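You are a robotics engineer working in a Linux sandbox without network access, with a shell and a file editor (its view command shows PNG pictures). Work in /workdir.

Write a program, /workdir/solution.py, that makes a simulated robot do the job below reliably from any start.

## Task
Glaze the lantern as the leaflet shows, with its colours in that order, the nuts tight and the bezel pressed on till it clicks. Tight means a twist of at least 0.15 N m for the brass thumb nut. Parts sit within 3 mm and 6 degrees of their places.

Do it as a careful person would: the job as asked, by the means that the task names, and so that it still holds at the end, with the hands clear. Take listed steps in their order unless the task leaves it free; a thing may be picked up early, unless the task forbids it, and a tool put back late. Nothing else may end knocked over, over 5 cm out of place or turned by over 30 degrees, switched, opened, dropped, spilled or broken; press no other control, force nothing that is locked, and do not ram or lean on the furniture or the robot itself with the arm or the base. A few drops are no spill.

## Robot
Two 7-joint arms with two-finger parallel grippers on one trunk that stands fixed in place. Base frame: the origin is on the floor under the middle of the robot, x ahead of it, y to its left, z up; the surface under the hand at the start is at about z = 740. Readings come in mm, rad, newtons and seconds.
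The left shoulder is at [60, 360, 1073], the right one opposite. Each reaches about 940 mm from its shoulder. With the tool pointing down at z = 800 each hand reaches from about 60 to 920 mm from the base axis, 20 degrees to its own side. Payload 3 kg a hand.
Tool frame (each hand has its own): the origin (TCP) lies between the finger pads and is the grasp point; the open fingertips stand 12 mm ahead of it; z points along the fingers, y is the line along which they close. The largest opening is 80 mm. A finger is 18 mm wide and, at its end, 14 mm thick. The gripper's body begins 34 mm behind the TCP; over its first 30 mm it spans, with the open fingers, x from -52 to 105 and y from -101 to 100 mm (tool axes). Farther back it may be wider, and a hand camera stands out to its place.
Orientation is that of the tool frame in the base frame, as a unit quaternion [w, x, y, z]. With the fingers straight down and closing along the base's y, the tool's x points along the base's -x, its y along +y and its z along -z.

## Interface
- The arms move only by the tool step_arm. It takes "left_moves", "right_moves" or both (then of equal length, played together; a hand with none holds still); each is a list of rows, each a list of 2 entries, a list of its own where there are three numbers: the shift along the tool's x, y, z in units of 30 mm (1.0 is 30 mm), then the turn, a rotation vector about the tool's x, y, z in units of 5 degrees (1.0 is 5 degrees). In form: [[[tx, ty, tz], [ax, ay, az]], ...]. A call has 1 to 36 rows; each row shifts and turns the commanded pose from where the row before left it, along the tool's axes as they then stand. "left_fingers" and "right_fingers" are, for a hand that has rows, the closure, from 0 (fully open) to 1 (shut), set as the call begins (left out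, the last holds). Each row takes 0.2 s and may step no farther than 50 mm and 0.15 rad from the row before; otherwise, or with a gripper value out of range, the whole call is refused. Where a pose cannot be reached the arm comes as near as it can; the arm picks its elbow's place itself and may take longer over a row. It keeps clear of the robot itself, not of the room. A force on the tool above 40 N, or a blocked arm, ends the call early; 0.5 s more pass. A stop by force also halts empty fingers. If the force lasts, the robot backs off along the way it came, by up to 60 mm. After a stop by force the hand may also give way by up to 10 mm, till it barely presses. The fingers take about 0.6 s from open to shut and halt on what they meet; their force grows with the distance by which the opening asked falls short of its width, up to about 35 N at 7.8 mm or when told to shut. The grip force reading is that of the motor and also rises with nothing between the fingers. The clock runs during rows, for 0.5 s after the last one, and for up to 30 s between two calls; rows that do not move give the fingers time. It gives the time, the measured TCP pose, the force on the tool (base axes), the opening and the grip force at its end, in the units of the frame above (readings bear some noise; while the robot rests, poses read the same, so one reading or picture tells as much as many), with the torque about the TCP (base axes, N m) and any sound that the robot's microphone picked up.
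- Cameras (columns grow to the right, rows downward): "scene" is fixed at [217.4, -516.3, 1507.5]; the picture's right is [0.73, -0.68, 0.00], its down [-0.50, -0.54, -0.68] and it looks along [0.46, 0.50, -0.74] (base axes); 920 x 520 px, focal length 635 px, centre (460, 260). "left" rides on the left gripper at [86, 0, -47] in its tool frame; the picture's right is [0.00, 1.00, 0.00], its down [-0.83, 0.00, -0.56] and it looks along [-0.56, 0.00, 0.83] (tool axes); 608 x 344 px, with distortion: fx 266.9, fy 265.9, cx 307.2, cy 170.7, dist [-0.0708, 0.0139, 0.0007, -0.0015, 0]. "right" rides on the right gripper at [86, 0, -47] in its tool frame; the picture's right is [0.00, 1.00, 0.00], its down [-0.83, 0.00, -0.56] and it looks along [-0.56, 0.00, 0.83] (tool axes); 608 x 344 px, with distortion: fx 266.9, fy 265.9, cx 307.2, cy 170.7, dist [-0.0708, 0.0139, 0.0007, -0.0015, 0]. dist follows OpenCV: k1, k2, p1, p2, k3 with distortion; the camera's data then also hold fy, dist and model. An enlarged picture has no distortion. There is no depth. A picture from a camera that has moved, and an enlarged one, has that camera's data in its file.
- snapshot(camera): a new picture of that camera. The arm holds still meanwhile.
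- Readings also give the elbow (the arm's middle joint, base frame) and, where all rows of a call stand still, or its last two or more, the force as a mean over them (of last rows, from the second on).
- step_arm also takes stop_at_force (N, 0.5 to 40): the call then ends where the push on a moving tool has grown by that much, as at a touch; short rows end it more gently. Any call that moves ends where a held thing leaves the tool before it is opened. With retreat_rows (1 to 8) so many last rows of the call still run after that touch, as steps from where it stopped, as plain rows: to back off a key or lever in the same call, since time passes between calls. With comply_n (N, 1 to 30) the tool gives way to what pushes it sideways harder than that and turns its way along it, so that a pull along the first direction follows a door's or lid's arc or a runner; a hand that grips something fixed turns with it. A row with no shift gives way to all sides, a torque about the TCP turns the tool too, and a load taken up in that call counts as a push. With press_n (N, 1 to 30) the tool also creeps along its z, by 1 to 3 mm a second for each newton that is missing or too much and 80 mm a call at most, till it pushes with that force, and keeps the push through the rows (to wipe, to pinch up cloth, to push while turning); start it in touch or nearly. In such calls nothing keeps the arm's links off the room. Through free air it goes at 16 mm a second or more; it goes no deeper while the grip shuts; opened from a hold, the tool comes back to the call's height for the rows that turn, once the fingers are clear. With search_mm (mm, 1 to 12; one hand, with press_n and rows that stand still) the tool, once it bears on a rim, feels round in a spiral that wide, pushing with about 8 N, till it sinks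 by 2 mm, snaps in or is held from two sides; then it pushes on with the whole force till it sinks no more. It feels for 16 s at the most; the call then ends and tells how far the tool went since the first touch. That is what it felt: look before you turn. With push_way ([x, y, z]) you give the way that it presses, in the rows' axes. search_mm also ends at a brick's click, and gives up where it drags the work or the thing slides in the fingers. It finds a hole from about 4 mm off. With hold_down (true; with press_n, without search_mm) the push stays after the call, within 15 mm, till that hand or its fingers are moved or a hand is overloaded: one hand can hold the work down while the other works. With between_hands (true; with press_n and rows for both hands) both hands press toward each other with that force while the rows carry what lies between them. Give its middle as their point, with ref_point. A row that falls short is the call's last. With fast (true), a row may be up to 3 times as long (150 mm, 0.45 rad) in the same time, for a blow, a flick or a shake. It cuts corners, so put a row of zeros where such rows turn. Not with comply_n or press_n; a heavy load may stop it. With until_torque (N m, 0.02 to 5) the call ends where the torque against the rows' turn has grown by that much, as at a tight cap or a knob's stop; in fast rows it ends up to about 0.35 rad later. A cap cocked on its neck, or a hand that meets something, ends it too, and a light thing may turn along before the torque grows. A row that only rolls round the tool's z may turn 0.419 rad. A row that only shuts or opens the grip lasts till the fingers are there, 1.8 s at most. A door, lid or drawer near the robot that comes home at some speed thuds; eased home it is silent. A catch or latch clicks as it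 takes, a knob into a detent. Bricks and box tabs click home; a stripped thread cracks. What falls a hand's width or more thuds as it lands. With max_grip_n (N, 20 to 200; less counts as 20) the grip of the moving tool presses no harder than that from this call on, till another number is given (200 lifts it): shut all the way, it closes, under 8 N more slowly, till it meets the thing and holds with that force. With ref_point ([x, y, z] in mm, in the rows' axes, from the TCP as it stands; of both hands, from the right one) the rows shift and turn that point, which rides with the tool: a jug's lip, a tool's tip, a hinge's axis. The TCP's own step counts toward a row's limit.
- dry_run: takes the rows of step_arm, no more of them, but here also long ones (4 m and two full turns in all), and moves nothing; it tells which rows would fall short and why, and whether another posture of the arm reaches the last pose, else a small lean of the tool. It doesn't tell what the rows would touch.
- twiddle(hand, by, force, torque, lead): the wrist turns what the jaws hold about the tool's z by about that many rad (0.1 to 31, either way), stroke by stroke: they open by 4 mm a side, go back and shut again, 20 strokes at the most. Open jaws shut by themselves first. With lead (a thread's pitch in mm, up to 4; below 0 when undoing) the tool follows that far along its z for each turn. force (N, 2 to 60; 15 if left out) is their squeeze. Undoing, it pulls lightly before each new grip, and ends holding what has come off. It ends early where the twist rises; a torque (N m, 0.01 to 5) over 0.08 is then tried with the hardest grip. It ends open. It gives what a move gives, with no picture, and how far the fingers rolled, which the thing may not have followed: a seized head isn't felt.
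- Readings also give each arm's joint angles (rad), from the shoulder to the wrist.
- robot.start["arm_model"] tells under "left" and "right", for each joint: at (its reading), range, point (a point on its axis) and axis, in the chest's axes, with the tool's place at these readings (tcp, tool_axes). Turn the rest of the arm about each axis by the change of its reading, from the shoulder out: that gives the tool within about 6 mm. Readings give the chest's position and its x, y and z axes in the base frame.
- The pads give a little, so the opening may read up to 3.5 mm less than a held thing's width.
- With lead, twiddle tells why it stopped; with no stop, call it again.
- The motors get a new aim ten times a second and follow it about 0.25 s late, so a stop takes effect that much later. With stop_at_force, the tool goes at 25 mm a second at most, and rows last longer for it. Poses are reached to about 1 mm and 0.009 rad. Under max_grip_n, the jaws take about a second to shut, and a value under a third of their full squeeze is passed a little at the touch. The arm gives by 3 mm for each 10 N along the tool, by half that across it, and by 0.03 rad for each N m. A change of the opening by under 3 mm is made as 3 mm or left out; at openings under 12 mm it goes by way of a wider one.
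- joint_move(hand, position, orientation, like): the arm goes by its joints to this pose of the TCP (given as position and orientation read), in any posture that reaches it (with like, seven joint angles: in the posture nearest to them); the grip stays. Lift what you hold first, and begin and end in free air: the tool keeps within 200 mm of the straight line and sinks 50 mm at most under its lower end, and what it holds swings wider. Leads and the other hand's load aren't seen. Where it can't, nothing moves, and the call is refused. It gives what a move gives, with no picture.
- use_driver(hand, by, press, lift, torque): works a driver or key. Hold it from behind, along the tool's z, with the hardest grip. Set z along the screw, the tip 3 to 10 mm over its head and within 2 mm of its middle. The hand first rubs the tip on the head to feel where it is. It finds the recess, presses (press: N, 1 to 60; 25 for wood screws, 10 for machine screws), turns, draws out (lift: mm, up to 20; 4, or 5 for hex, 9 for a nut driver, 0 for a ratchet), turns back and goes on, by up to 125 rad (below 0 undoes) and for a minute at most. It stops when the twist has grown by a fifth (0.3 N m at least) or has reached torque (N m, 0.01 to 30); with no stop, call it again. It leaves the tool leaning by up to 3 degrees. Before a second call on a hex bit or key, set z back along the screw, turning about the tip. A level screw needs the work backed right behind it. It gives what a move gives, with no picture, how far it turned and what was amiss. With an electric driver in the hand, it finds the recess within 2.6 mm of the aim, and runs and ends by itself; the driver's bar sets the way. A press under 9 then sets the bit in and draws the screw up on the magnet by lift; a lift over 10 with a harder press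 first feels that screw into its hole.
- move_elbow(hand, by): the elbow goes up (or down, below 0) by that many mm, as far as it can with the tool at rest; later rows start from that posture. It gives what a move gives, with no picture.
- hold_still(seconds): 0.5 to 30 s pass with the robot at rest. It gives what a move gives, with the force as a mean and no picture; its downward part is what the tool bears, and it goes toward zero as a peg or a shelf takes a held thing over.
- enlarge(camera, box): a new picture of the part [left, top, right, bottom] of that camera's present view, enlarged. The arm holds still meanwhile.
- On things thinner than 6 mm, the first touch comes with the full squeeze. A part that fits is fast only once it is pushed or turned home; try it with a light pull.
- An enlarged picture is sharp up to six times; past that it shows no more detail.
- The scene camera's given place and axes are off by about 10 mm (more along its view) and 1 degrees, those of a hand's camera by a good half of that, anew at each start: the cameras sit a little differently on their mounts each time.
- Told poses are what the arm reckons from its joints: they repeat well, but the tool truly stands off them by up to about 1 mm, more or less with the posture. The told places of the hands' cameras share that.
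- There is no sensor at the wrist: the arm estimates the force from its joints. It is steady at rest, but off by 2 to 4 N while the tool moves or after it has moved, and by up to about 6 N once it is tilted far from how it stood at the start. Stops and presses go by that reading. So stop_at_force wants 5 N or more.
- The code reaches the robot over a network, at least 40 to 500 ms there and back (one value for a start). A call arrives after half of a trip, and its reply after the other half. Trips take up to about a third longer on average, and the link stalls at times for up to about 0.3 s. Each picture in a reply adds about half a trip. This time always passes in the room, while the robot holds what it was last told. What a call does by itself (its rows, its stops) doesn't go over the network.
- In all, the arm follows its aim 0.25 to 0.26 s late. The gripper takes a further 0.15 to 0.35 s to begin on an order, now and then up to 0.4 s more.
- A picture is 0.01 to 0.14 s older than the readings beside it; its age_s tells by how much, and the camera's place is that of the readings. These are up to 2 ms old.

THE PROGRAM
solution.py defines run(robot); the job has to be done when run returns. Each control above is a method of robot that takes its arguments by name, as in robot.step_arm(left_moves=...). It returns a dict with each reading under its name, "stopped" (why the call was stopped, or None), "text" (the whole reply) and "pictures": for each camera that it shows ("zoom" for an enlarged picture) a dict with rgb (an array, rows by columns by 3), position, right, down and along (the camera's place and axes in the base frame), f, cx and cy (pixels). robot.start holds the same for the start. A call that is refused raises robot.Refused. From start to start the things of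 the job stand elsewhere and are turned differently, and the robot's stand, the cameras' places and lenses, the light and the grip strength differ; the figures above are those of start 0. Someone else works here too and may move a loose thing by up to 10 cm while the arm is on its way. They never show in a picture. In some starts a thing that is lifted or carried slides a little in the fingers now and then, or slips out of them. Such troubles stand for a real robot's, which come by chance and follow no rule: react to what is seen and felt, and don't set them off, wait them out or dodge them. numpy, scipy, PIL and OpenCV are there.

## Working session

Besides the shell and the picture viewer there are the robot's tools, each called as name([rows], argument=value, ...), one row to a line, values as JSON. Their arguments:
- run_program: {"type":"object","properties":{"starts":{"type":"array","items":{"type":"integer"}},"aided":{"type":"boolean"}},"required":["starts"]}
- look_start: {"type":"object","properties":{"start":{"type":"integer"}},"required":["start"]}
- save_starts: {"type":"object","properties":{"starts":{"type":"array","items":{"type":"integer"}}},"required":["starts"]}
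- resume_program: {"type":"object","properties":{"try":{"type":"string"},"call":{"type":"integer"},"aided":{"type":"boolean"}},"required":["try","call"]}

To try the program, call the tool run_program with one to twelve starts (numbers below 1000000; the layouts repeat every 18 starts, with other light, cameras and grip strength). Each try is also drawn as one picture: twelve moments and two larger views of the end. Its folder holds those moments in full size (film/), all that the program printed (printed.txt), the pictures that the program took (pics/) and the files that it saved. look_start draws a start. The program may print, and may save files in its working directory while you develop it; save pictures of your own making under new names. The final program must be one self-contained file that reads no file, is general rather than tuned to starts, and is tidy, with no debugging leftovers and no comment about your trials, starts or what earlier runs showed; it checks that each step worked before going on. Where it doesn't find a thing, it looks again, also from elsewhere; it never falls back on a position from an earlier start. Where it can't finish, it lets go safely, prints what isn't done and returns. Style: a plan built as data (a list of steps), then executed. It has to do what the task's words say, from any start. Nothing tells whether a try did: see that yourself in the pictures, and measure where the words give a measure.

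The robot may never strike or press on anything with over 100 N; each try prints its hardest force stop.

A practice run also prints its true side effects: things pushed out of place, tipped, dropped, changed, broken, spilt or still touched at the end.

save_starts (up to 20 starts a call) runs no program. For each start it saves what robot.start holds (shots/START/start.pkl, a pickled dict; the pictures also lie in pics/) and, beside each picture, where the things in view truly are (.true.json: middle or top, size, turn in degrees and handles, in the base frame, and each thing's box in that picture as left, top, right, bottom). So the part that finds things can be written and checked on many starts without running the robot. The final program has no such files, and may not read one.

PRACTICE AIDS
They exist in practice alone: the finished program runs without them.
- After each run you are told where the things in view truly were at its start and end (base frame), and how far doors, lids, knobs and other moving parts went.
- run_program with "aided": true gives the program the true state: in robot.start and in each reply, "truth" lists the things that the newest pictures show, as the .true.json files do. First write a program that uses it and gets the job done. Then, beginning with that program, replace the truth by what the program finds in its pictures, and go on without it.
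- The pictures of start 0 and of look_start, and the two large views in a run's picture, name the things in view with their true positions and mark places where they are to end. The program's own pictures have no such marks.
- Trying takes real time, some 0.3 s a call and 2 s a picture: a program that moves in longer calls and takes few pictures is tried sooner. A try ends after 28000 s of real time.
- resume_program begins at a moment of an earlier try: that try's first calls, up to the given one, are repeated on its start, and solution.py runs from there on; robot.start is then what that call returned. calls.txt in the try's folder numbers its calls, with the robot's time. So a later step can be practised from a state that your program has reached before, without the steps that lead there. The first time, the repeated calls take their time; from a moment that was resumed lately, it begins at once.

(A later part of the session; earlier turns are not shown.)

View /tmp/a.png

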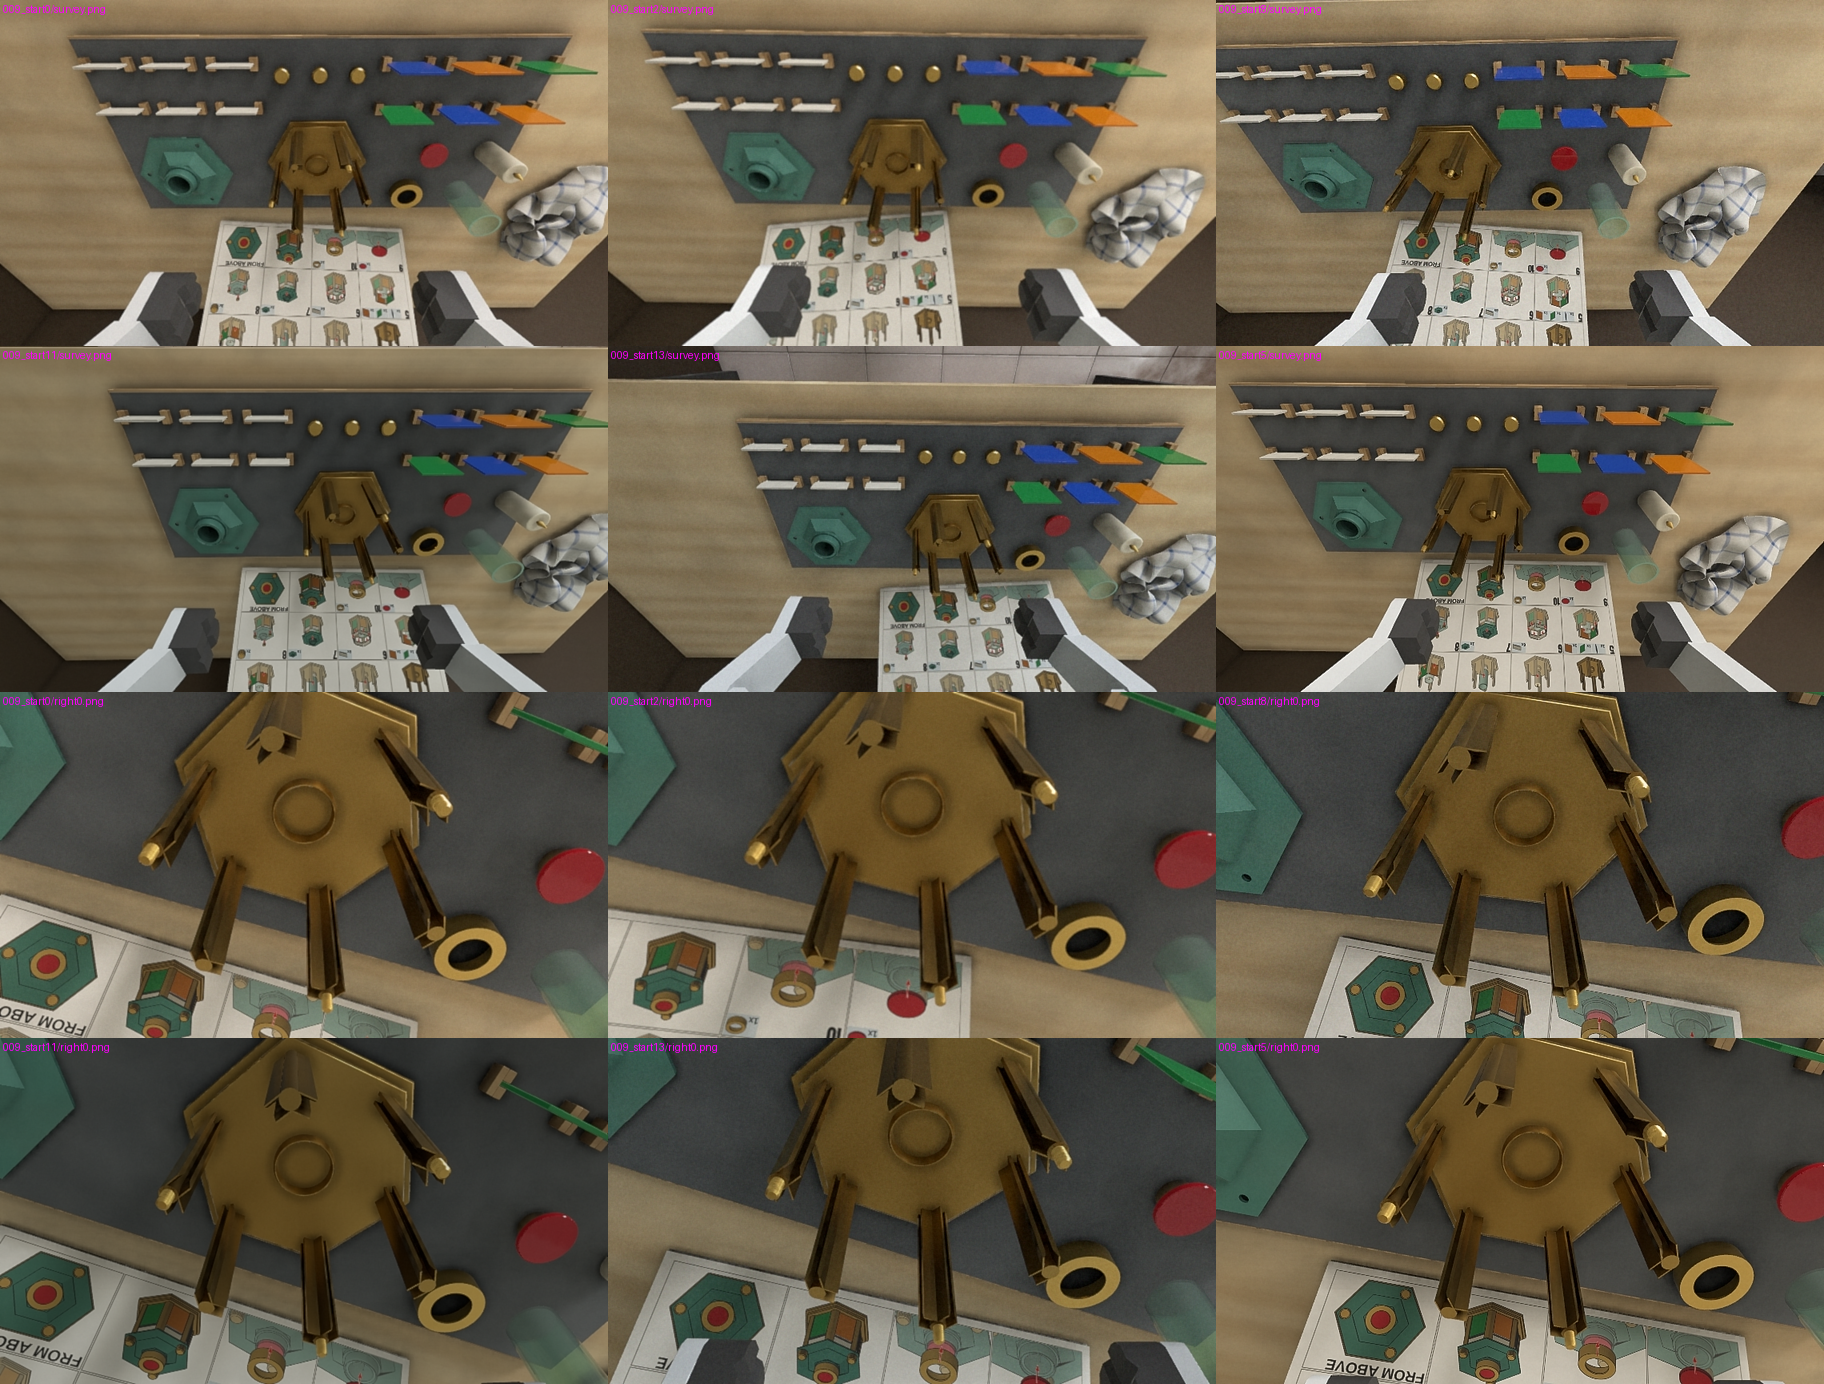

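View /tmp/b.png

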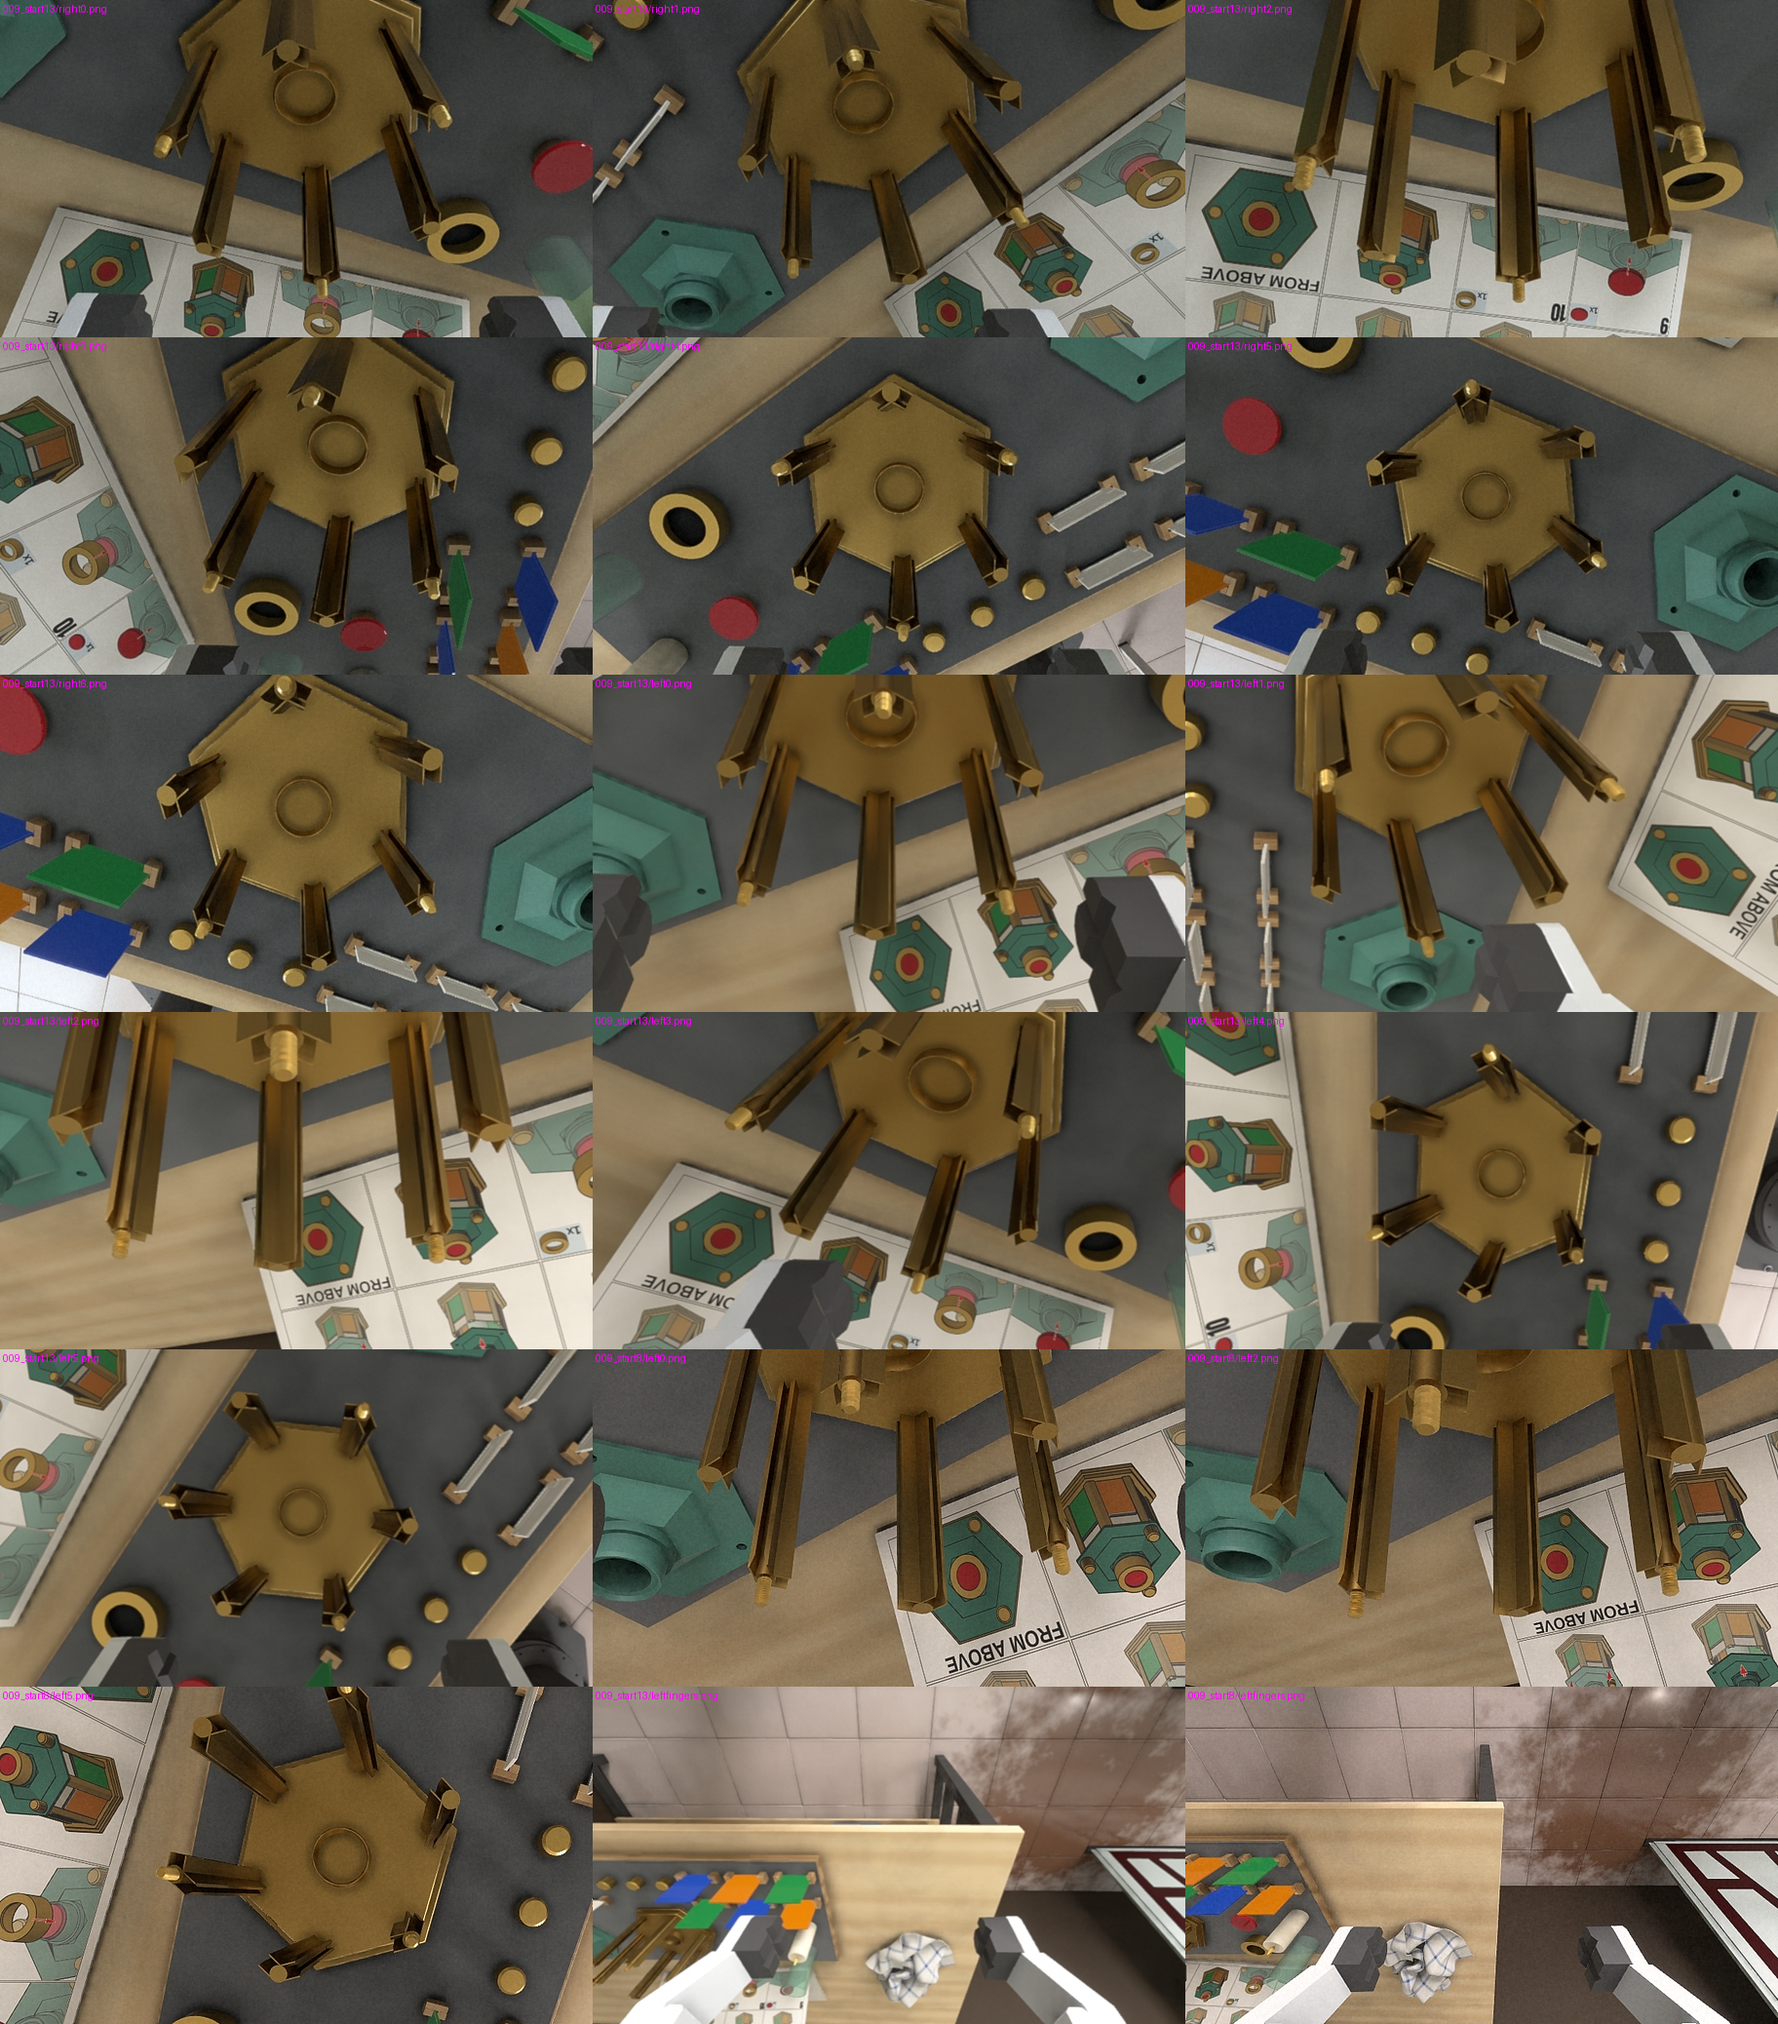

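```bash
cd /workdir; cat > dev/ortho.py <<'EOF'
import numpy as np, cv2, pickle, sys
from scipy.spatial.transform import Rotation as Rot
CAL = np.array([-0.577, 1.549, 3.444, *np.radians([-0.3098, 0.0308, -0.3729])])
def proj(pic, P, c=CAL):
    C = np.array([pic['right'], pic['down'], pic['along']])
    d = (P - pic['position']) @ C.T
    d = Rot.from_rotvec(c[3:]).apply(d - c[:3])
    return np.c_[pic['cx'] + pic['f']*d[:,0]/d[:,2], pic['cy'] + pic['f']*d[:,1]/d[:,2]] - .5
def ortho(f, c, half, e1=(0,1,0), e2=(1,0,0), px=560, tick=1, cal=CAL):
    pic = pickle.load(open(f, 'rb'))
    g = (np.arange(px) - px/2 + .5) * 2*half/px
    U, V = np.meshgrid(g, g)
    P = np.array(c) + U.reshape(-1,1)*np.array(e1) + V.reshape(-1,1)*np.array(e2)
    uv = proj(pic, P, cal).reshape(px, px, 2).astype(np.float32)
    im = cv2.remap(pic['rgb'][:,:,::-1].copy(), uv[...,0], uv[...,1], cv2.INTER_CUBIC)
    k = px/2/half
    n = int(half/tick)
    for a in range(-n, n+1):
        for b in range(-n, n+1):
            big = a % 5 == 0 and b % 5 == 0
            cv2.circle(im, (int(px/2+a*k*tick), int(px/2+b*k*tick)), 2 if big else 0, (255,0,255) if a or b else (0,255,0), -1)
    return im
if __name__ == '__main__':
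    d = 'runs/005_start0/'
    ims = [ortho(d+'post3.pkl', [709.9,-134.7,880], 16), ortho(d+'post2.pkl', [709.9,-64.7,880], 16), ortho(d+'side2.pkl', [709.9,-64.7,880], 16, e1=(0,1,0), e2=(0,0,-1)),
      ortho(d+'side3.pkl', [705.7,-134.7,870], 16, e1=(0,1,0), e2=(0,0,-1)), ortho(d+'cup.pkl', [770.5,-99.8,782], 25), ortho(d+'nuts.pkl', [620,-99.5,777], 16),]
    cv2.imwrite('/tmp/a.png', np.vstack([np.hstack(ims[:3]), np.hstack(ims[3:])]))
EOF
python3 dev/ortho.py
```

```text
(no output)
```

View /tmp/a.png

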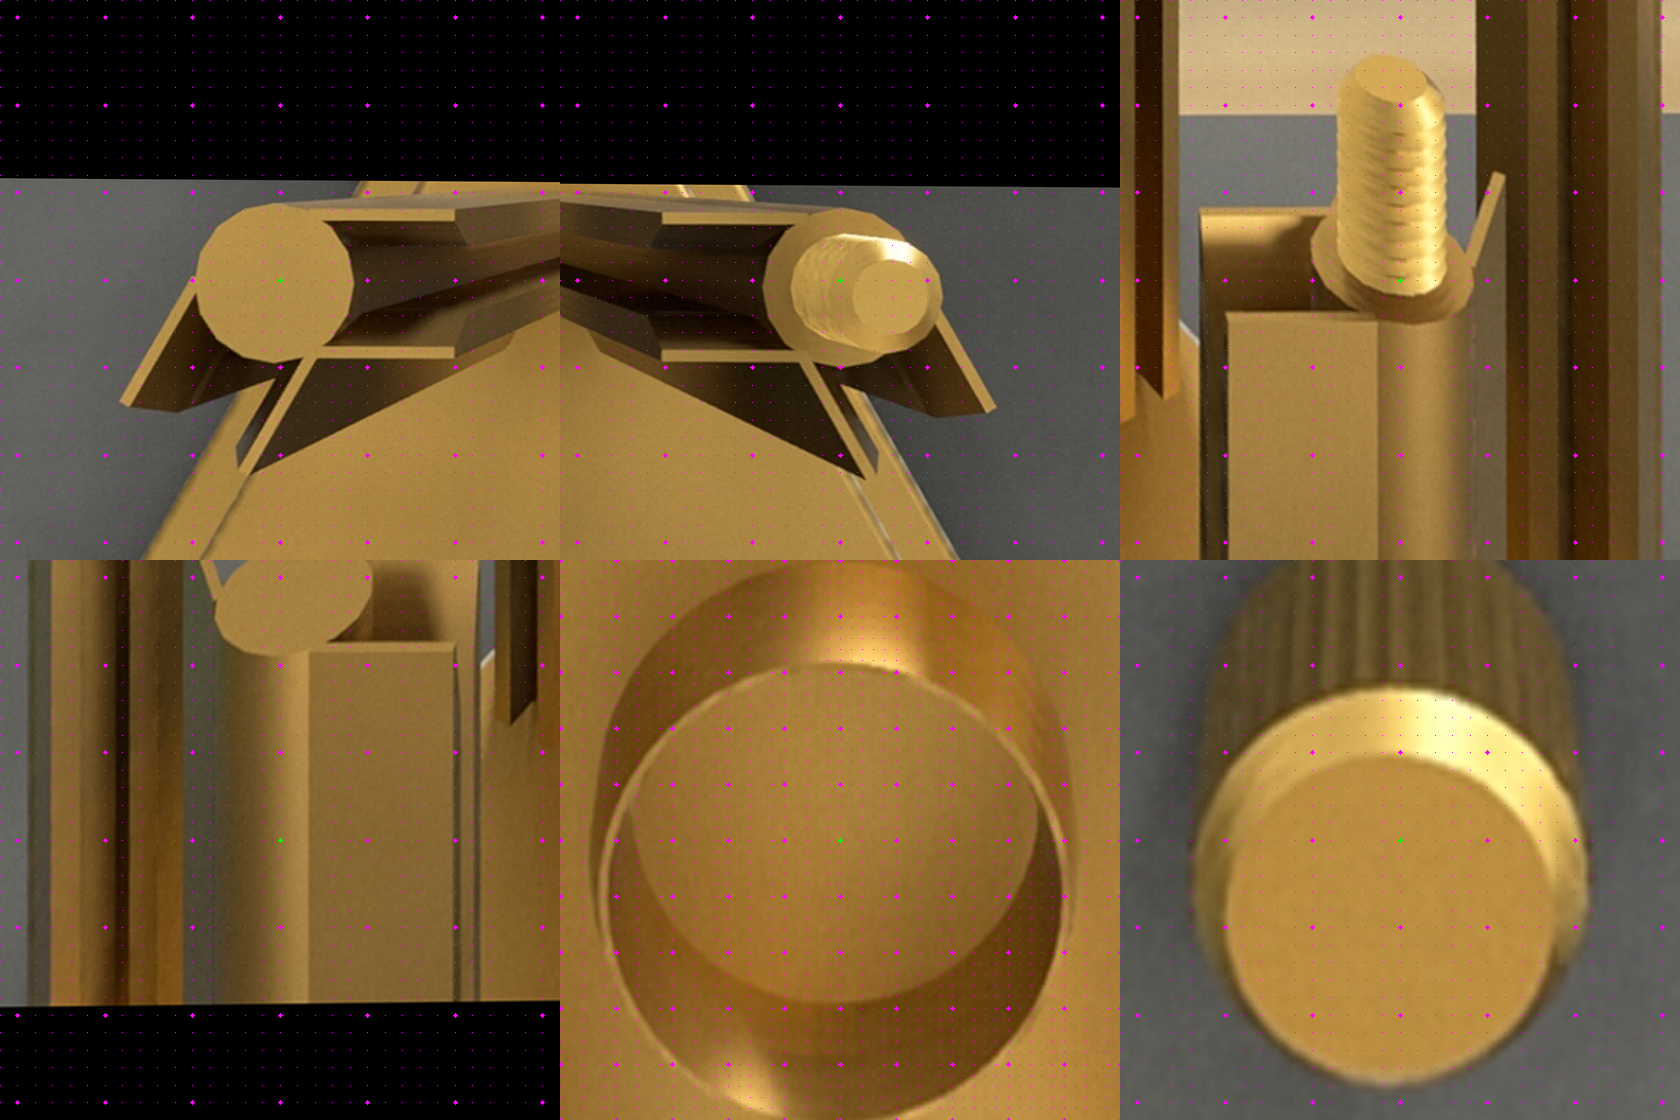

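```bash
cd /workdir; ls; ls dev runs; cat dev/core0.py
```

```text
dev
pics
runs
shots
solution.py
start0
dev:
ba0.py
base.py
core0.py
e1.py
e2.py
e3.py
e4.py
e5.py
e6.py
e7.py
kin.py
mont.py
ortho.py

runs:
002_start0
003_start0
004_start0
005_start0
006_start0
007_start0
008_start0
009_start0
009_start11
009_start13
009_start2
009_start5
009_start8
import numpy as np, cv2, pickle, time
from scipy.spatial.transform import Rotation
def rot(v): return Rotation.from_rotvec(v).as_matrix()
def rotvec(R): return Rotation.from_matrix(R).as_rotvec()
def rz(d): return rot([0, 0, np.radians(d)])
def ry(d): return rot([0, np.radians(d), 0])
def rx(d): return rot([np.radians(d), 0, 0])
DOWN = np.diag([-1., 1., -1.])
UP = np.array([0, 0, 1.])
def attitude(yaw, tilt=0.): return rz(yaw) @ ry(-tilt) @ DOWN
def wrap(a): return (a + 180) % 360 - 180
STILL = [[0, 0, 0], [0, 0, 0]]
LENS = np.array([86., 0, -47]); SIGHT = np.array([-.56, 0, .83])
class Arm:
    def __init__(s, robot, side):
        s.robot, s.side = robot, side
        s.shoulder = np.array(robot.start['arm_model'][side]['point'][0]) + robot.start['chest position']
        s.read(robot.start); s.aim = (s.p, s.R)
        pic = robot.start['pictures'][side]
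        s.lens = {k: v for k, v in pic.items() if k != 'rgb'}
        s.mount = (s.R.T @ (pic['position'] - s.p), s.R.T @ np.array([pic['right'], pic['down'], pic['along']]).T)
    def read(s, r):
        s.r = r; k = s.side
        s.p = np.array(r[k + '_position'], float); q = r[k + '_orientation']
        s.R = Rotation.from_quat([*q[1:], q[0]]).as_matrix()
        s.gap = r[k + '_finger_gap']; s.F = np.array(r[k + '_wrist_force']); s.T = np.array(r[k + '_wrist_torque'])
        return r
    def bearing(s, p): return np.degrees(np.arctan2(p[1] - s.shoulder[1], p[0] - s.shoulder[0]))
    def stretch(s, p, R):
        v = R.T @ (p - s.shoulder)
        return np.hypot(np.hypot(v[0], v[1]) - 88, v[2] - 207)
    def yaw(s, p, R):
        mid = s.bearing(p) + 45
        return mid + wrap(np.degrees(np.arctan2(-R[0, 1], R[1, 1])) - mid)
    def line(s, a, b, step):
        (p, R), (q, Q) = a, b
        y0, y1 = s.yaw(p, R), s.yaw(q, Q)
        T = rz(-y0) @ R; w = rotvec(T.T @ rz(-y1) @ Q)
        n = int(np.ceil(max(1e-6, np.linalg.norm(q - p) / step, (np.linalg.norm(w) + np.radians(abs(y1 - y0))) / .14)))
        return [(p + (q - p) * t, rz(y0 + (y1 - y0) * t) @ T @ rot(w * t)) for t in np.arange(1, n + 1) / n]
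    def go(s, p, R=None, gap=None, step=45., still=1, wait=0, **kw):
        R = s.aim[1] if R is None else R
        way = [s.aim] * wait + s.line(s.aim, (np.array(p, float), R), step)
        way += way[-1:] * still
        return s.play(way, gap, **kw)
    def play(s, way, gap=None, **kw):
        while way:
            rows = []; a = s.aim
            for b in way[:36]:
                rows.append([list(a[1].T @ (b[0] - a[0]) / 30), list(np.degrees(rotvec(a[1].T @ b[1])) / 5)]); a = b
            way = way[36:]
            args = {s.side + '_moves': rows}
            if gap is not None: args[s.side + '_fingers'] = 1 - gap / 80
            r = s.read(s.robot.step_arm(**args, **kw))
            s.aim = a
            if r['stopped'] or np.linalg.norm(s.p - a[0]) > 4:
                s.aim = (s.p, s.R)
                if not r['stopped']: print('SHORT', a[0], s.p, r['text'].split('\n')[-1])
                break
        return r
    def settle(s, p, R, tol=.35, tries=4):
        for i in range(tries):
            e = p - s.p; w = rotvec(R @ s.R.T)
            if np.linalg.norm(e) < tol and np.linalg.norm(w) < .006: return
            s.go(s.aim[0] + .7 * e, rot(.7 * w) @ s.aim[1], still=0)
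    def zoom(s, pts, name=None, margin=8):
        c, C = s.p + s.R @ s.mount[0], s.R @ s.mount[1]
        d = (np.atleast_2d(pts) - c) @ C
        L = s.lens
        uv = cv2.projectPoints(d, np.zeros(3), np.zeros(3), np.array([[L['f'], 0, L['cx']], [0, L['fy'], L['cy']], [0, 0, 1]]), L['dist'])[0][:, 0]
        lo = np.maximum(uv.min(0) - margin, 0); hi = np.minimum(uv.max(0) + margin, [608, 344])
        return s.box([int(lo[0]), int(lo[1]), int(hi[0]), int(hi[1])], name)
    def box(s, box, name=None):
        pic = s.robot.enlarge(camera=s.side, box=box)['pictures']['zoom']
        pic.update(p=s.p, R=s.R, gap=s.gap, side=s.side, box=box, q=s.r[s.side + '_joint angles'])
        if name: pickle.dump(pic, open(name + '.pkl', 'wb')); cv2.imwrite(name + '.png', pic['rgb'][:, :, ::-1])
        return pic
    def view(s, P, yaw, tilt, dist, low=930):
        R = attitude(yaw, tilt)
        p = np.array(P, float) - R @ (LENS + dist * SIGHT)
        p[2] = max(p[2], low)
        back = s.shoulder - p; back[2] = 0; back /= np.linalg.norm(back)
        while s.stretch(p, R) > 700: p = p + 3 * back
        return p, R
    def log(s, tag=''):
        r = s.r; k = s.side
        print(tag, 't', r['t'], 'p', s.p, 'err', (s.p - s.aim[0]).round(1), np.degrees(rotvec(s.R @ s.aim[1].T)).round(1), 'F', r[k+'_wrist_force'], 'T', r[k+'_wrist_torque'], 'gap', r[k+'_finger_gap'], 'grip', r[k+'_grasp_force'], 'J', r[k+'_joint angles'], 'stop', (r['stopped'] or '')[:90], [l for l in r['text'].split('\n') if 'sound' in l or 'heard' in l])
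def ring(c, r, n=12):
    a = np.arange(n) * 2 * np.pi / n
    return np.array(c) + r * np.c_[np.cos(a), np.sin(a), 0 * a]
def truth_frame(robot):
    t = [t for t in robot.start['truth'] if t['name'] == 'lantern roof'][0]
    return np.array([t['centre'][0] - 28, t['centre'][1] + 245, 760.])
```

View /workdir/start0/pics/000_scene.png

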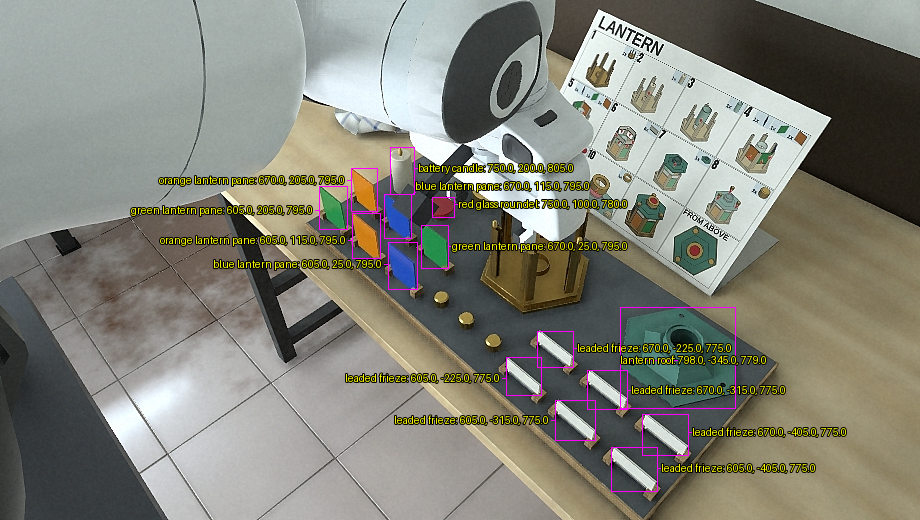

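```bash
cd /workdir; cat dev/ortho.py dev/ba0.py dev/e7.py dev/mont.py; ls runs/005_start0 runs/009_start0 runs/007_start0; ls pics | head
```

```text
import numpy as np, cv2, pickle, sys
from scipy.spatial.transform import Rotation as Rot
CAL = np.array([-0.577, 1.549, 3.444, *np.radians([-0.3098, 0.0308, -0.3729])])
def proj(pic, P, c=CAL):
    C = np.array([pic['right'], pic['down'], pic['along']])
    d = (P - pic['position']) @ C.T
    d = Rot.from_rotvec(c[3:]).apply(d - c[:3])
    return np.c_[pic['cx'] + pic['f']*d[:,0]/d[:,2], pic['cy'] + pic['f']*d[:,1]/d[:,2]] - .5
def ortho(f, c, half, e1=(0,1,0), e2=(1,0,0), px=560, tick=1, cal=CAL):
    pic = pickle.load(open(f, 'rb'))
    g = (np.arange(px) - px/2 + .5) * 2*half/px
    U, V = np.meshgrid(g, g)
    P = np.array(c) + U.reshape(-1,1)*np.array(e1) + V.reshape(-1,1)*np.array(e2)
    uv = proj(pic, P, cal).reshape(px, px, 2).astype(np.float32)
    im = cv2.remap(pic['rgb'][:,:,::-1].copy(), uv[...,0], uv[...,1], cv2.INTER_CUBIC)
    k = px/2/half
    n = int(half/tick)
    for a in range(-n, n+1):
        for b in range(-n, n+1):
            big = a % 5 == 0 and b % 5 == 0
            cv2.circle(im, (int(px/2+a*k*tick), int(px/2+b*k*tick)), 2 if big else 0, (255,0,255) if a or b else (0,255,0), -1)
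    return im
if __name__ == '__main__':
    d = 'runs/005_start0/'
    ims = [ortho(d+'post3.pkl', [709.9,-134.7,880], 16), ortho(d+'post2.pkl', [709.9,-64.7,880], 16), ortho(d+'side2.pkl', [709.9,-64.7,880], 16, e1=(0,1,0), e2=(0,0,-1)),
      ortho(d+'side3.pkl', [705.7,-134.7,870], 16, e1=(0,1,0), e2=(0,0,-1)), ortho(d+'cup.pkl', [770.5,-99.8,782], 25), ortho(d+'nuts.pkl', [620,-99.5,777], 16),]
    cv2.imwrite('/tmp/a.png', np.vstack([np.hstack(ims[:3]), np.hstack(ims[3:])]))
import numpy as np, pickle
from scipy.optimize import least_squares
from scipy.spatial.transform import Rotation as Rot
obs = {
 0: dict(P210=(199,34), P90=(472,201), P330=(233,315), S150=(411,33), S270=(130,208), S30=(377,323), cup=(303,134), bez=(551,238)),
 1: dict(P210=(828,98), P90=(1052,201), P330=(852,279), S150=(999,108), S270=(766,217), cup=(911,101), bez=(1138,175)),
 2: dict(P210=(1541,40), P90=(1629,275), P330=(1386,243), S150=(1677,162), S270=(1369,110), S30=(1501,320), cup=(1529,119), bez=(1642,304), rou=(1750,257)),
 3: dict(P210=(434,478), P90=(312,643), P330=(154,480), S150=(426,609), S270=(283,405), S30=(186,611), cup=(317,455), bez=(250,636), rou=(355,657), n1=(564,367), n2=(544,451), n3=(527,520)),
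 4: dict(P210=(770,527), P90=(1021,447), P330=(957,636), S150=(854,427), S270=(833,635), S30=(1056,576), cup=(916,456), n1=(668,373)),
 5: dict(P210=(1400,605), P90=(1537,381), P330=(1644,604), S150=(1378,481), S270=(1519,666), S30=(1688,479), cup=(1513,463), n3=(1253,369), n2=(1278,461), n1=(1299,533)),
 6: dict(P210=(225,840), P90=(432,895), S150=(391,858), cup=(303,759), bez=(522,812)),
}
pics = {k: pickle.load(open(f'runs/007_start0/v{k}.pkl', 'rb')) for k in obs}
names = sorted({n for o in obs.values() for n in o})
def proj(pic, P, c):
    C = np.array([pic['right'], pic['down'], pic['along']])
    d = C @ (P - pic['position'])
    d = Rot.from_rotvec(c[3:]).apply(d - c[:3])
    return np.array([pic['cx'] + pic['f']*d[0]/d[2], pic['cy'] + pic['f']*d[1]/d[2]])
def res(x):
    out = []
    for k, o in obs.items():
        for n, uv in o.items():
            i = names.index(n)
            out += list(proj(pics[k], x[6+3*i:9+3*i], x[:6]) - (np.array(uv) - [608*(k%3), 346*(k//3)]) - .5)
    return np.r_[out, x[:3]/5, x[3:6]/.01]
x = np.r_[np.zeros(6), np.tile([770, -100, 850.], len(names))]
s = least_squares(res, x, loss='soft_l1')
print(s.x[:3], np.degrees(s.x[3:6]), np.sqrt(np.mean(s.fun**2)))
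for i, n in enumerate(names): print(n, s.x[6+3*i:9+3*i].round(1))
def run(robot):
    L, Rr = Arm(robot, 'left'), Arm(robot, 'right')
    F = truth_frame(robot); print(F)
    L.go([450, 430, 1050], attitude(0))
    Rr.go([620, -120, 1100], attitude(0)); Rr.log()
    Rr.box([0, 0, 608, 344], 'survey')
    Rr.box([0, 0, 304, 344], 'surveyR'); Rr.box([304, 0, 608, 344], 'surveyL')
    top = F + [0, 0, 120]
    pts = np.r_[ring(top, 82), ring(top + [0, 0, 12], 82)]
    for arm, views in ((Rr, ((0, 0), (-70, 0), (0, 25), (70, 0), (125, -15), (180, -25), (180, -5))), (L, ((0, 0), (-60, 0), (0, 30), (60, 0), (125, -20), (180, -35)))):
        for k, (yaw, tilt) in enumerate(views):
            p, R = arm.view(top, arm.bearing(F) + yaw, tilt, 190, 960)
            arm.go(p, R, still=2); arm.log(f'{arm.side}{k}')
            try: arm.zoom(pts, f'{arm.side}{k}')
            except Exception as e: print('no pic', e)
        arm.go([450, np.sign(arm.shoulder[1]) * 430, 1050], attitude(0)); arm.log()
        arm.box([0, 172, 608, 344], f'{arm.side}fingers')
    for k, b in enumerate(([250, 100, 350, 200], [280, 50, 330, 250], [200, 100, 400, 150], [290, 160, 320, 180])):
        print(b, {k: (v.shape if k == 'rgb' else v) for k, v in L.box(b, f'box{k}').items() if k in ('rgb', 'f', 'cx', 'cy')})
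import sys
from PIL import Image, ImageDraw
out, cols, files = sys.argv[1], int(sys.argv[2]), sys.argv[3:]
ims = [Image.open(f) for f in files]
w, h = max(i.width for i in ims), max(i.height for i in ims)
W = Image.new('RGB', (w*cols, h*((len(ims)+cols-1)//cols)))
for k, (i, f) in enumerate(zip(ims, files)):
    W.paste(i, (k % cols*w, k//cols*h)); ImageDraw.Draw(W).text((k % cols*w+3, k//cols*h+3), f[-40:], fill=(255, 0, 255))
W.save(out)
runs/005_start0:
alltop.pkl
alltop.png
base.pkl
base.png
bezel.pkl
bezel.png
calls.txt
candle.pkl
candle.png
chimney.pkl
chimney.png
cup.pkl
cup.png
film
film.png
frieze.pkl
frieze.png
friezetop.pkl
friezetop.png
neck.pkl
neck.png
necktop.pkl
necktop.png
nut.pkl
nut.png
nuts.pkl
nuts.png
pane.pkl
pane.png
panetop.pkl
panetop.png
pics
post0.pkl
post0.png
post1.pkl
post1.png
post2.pkl
post2.png
post3.pkl
post3.png
post4.pkl
post4.png
post5.pkl
post5.png
printed.txt
roof.pkl
roof.png
rooftop.pkl
rooftop.png
roundel.pkl
roundel.png
side0.pkl
side0.png
side1.pkl
side1.png
side2.pkl
side2.png
side3.pkl
side3.png
side4.pkl
side4.png
side5.pkl
side5.png
solution.py
top.pkl
top.png

runs/007_start0:
a.pkl
a.png
c.pkl
c.png
calls.txt
d.pkl
d.png
film
film.png
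pics
printed.txt
solution.py
v0.pkl
v0.png
v1.pkl
v1.png
v2.pkl
v2.png
v3.pkl
v3.png
v4.pkl
v4.png
v5.pkl
v5.png
v6.pkl
v6.png

runs/009_start0:
box0.pkl
box0.png
box1.pkl
box1.png
box2.pkl
box2.png
box3.pkl
box3.png
calls.txt
film
film.png
left0.pkl
left0.png
left1.pkl
left1.png
left2.pkl
left2.png
left3.pkl
left3.png
left4.pkl
left4.png
left5.pkl
left5.png
leftfingers.pkl
leftfingers.png
pics
printed.txt
right0.pkl
right0.png
right1.pkl
right1.png
right2.pkl
right2.png
right3.pkl
right3.png
right4.pkl
right4.png
right5.pkl
right5.png
right6.pkl
right6.png
rightfingers.pkl
rightfingers.png
solution.py
survey.pkl
survey.png
surveyL.pkl
surveyL.png
surveyR.pkl
surveyR.png
```

```bash
cd /workdir; R=runs/005_start0; python3 dev/mont.py /tmp/m1.png 3 $R/cup.png $R/base.png $R/nut.png $R/frieze.png $R/friezetop.png $R/roof.png $R/neck.png $R/rooftop.png $R/necktop.png; python3 dev/mont.py /tmp/m2.png 3 $R/pane.png $R/panetop.png $R/roundel.png $R/candle.png $R/bezel.png $R/chimney.png $R/alltop.png $R/nuts.png $R/post0.png
```

```text
(no output)
```

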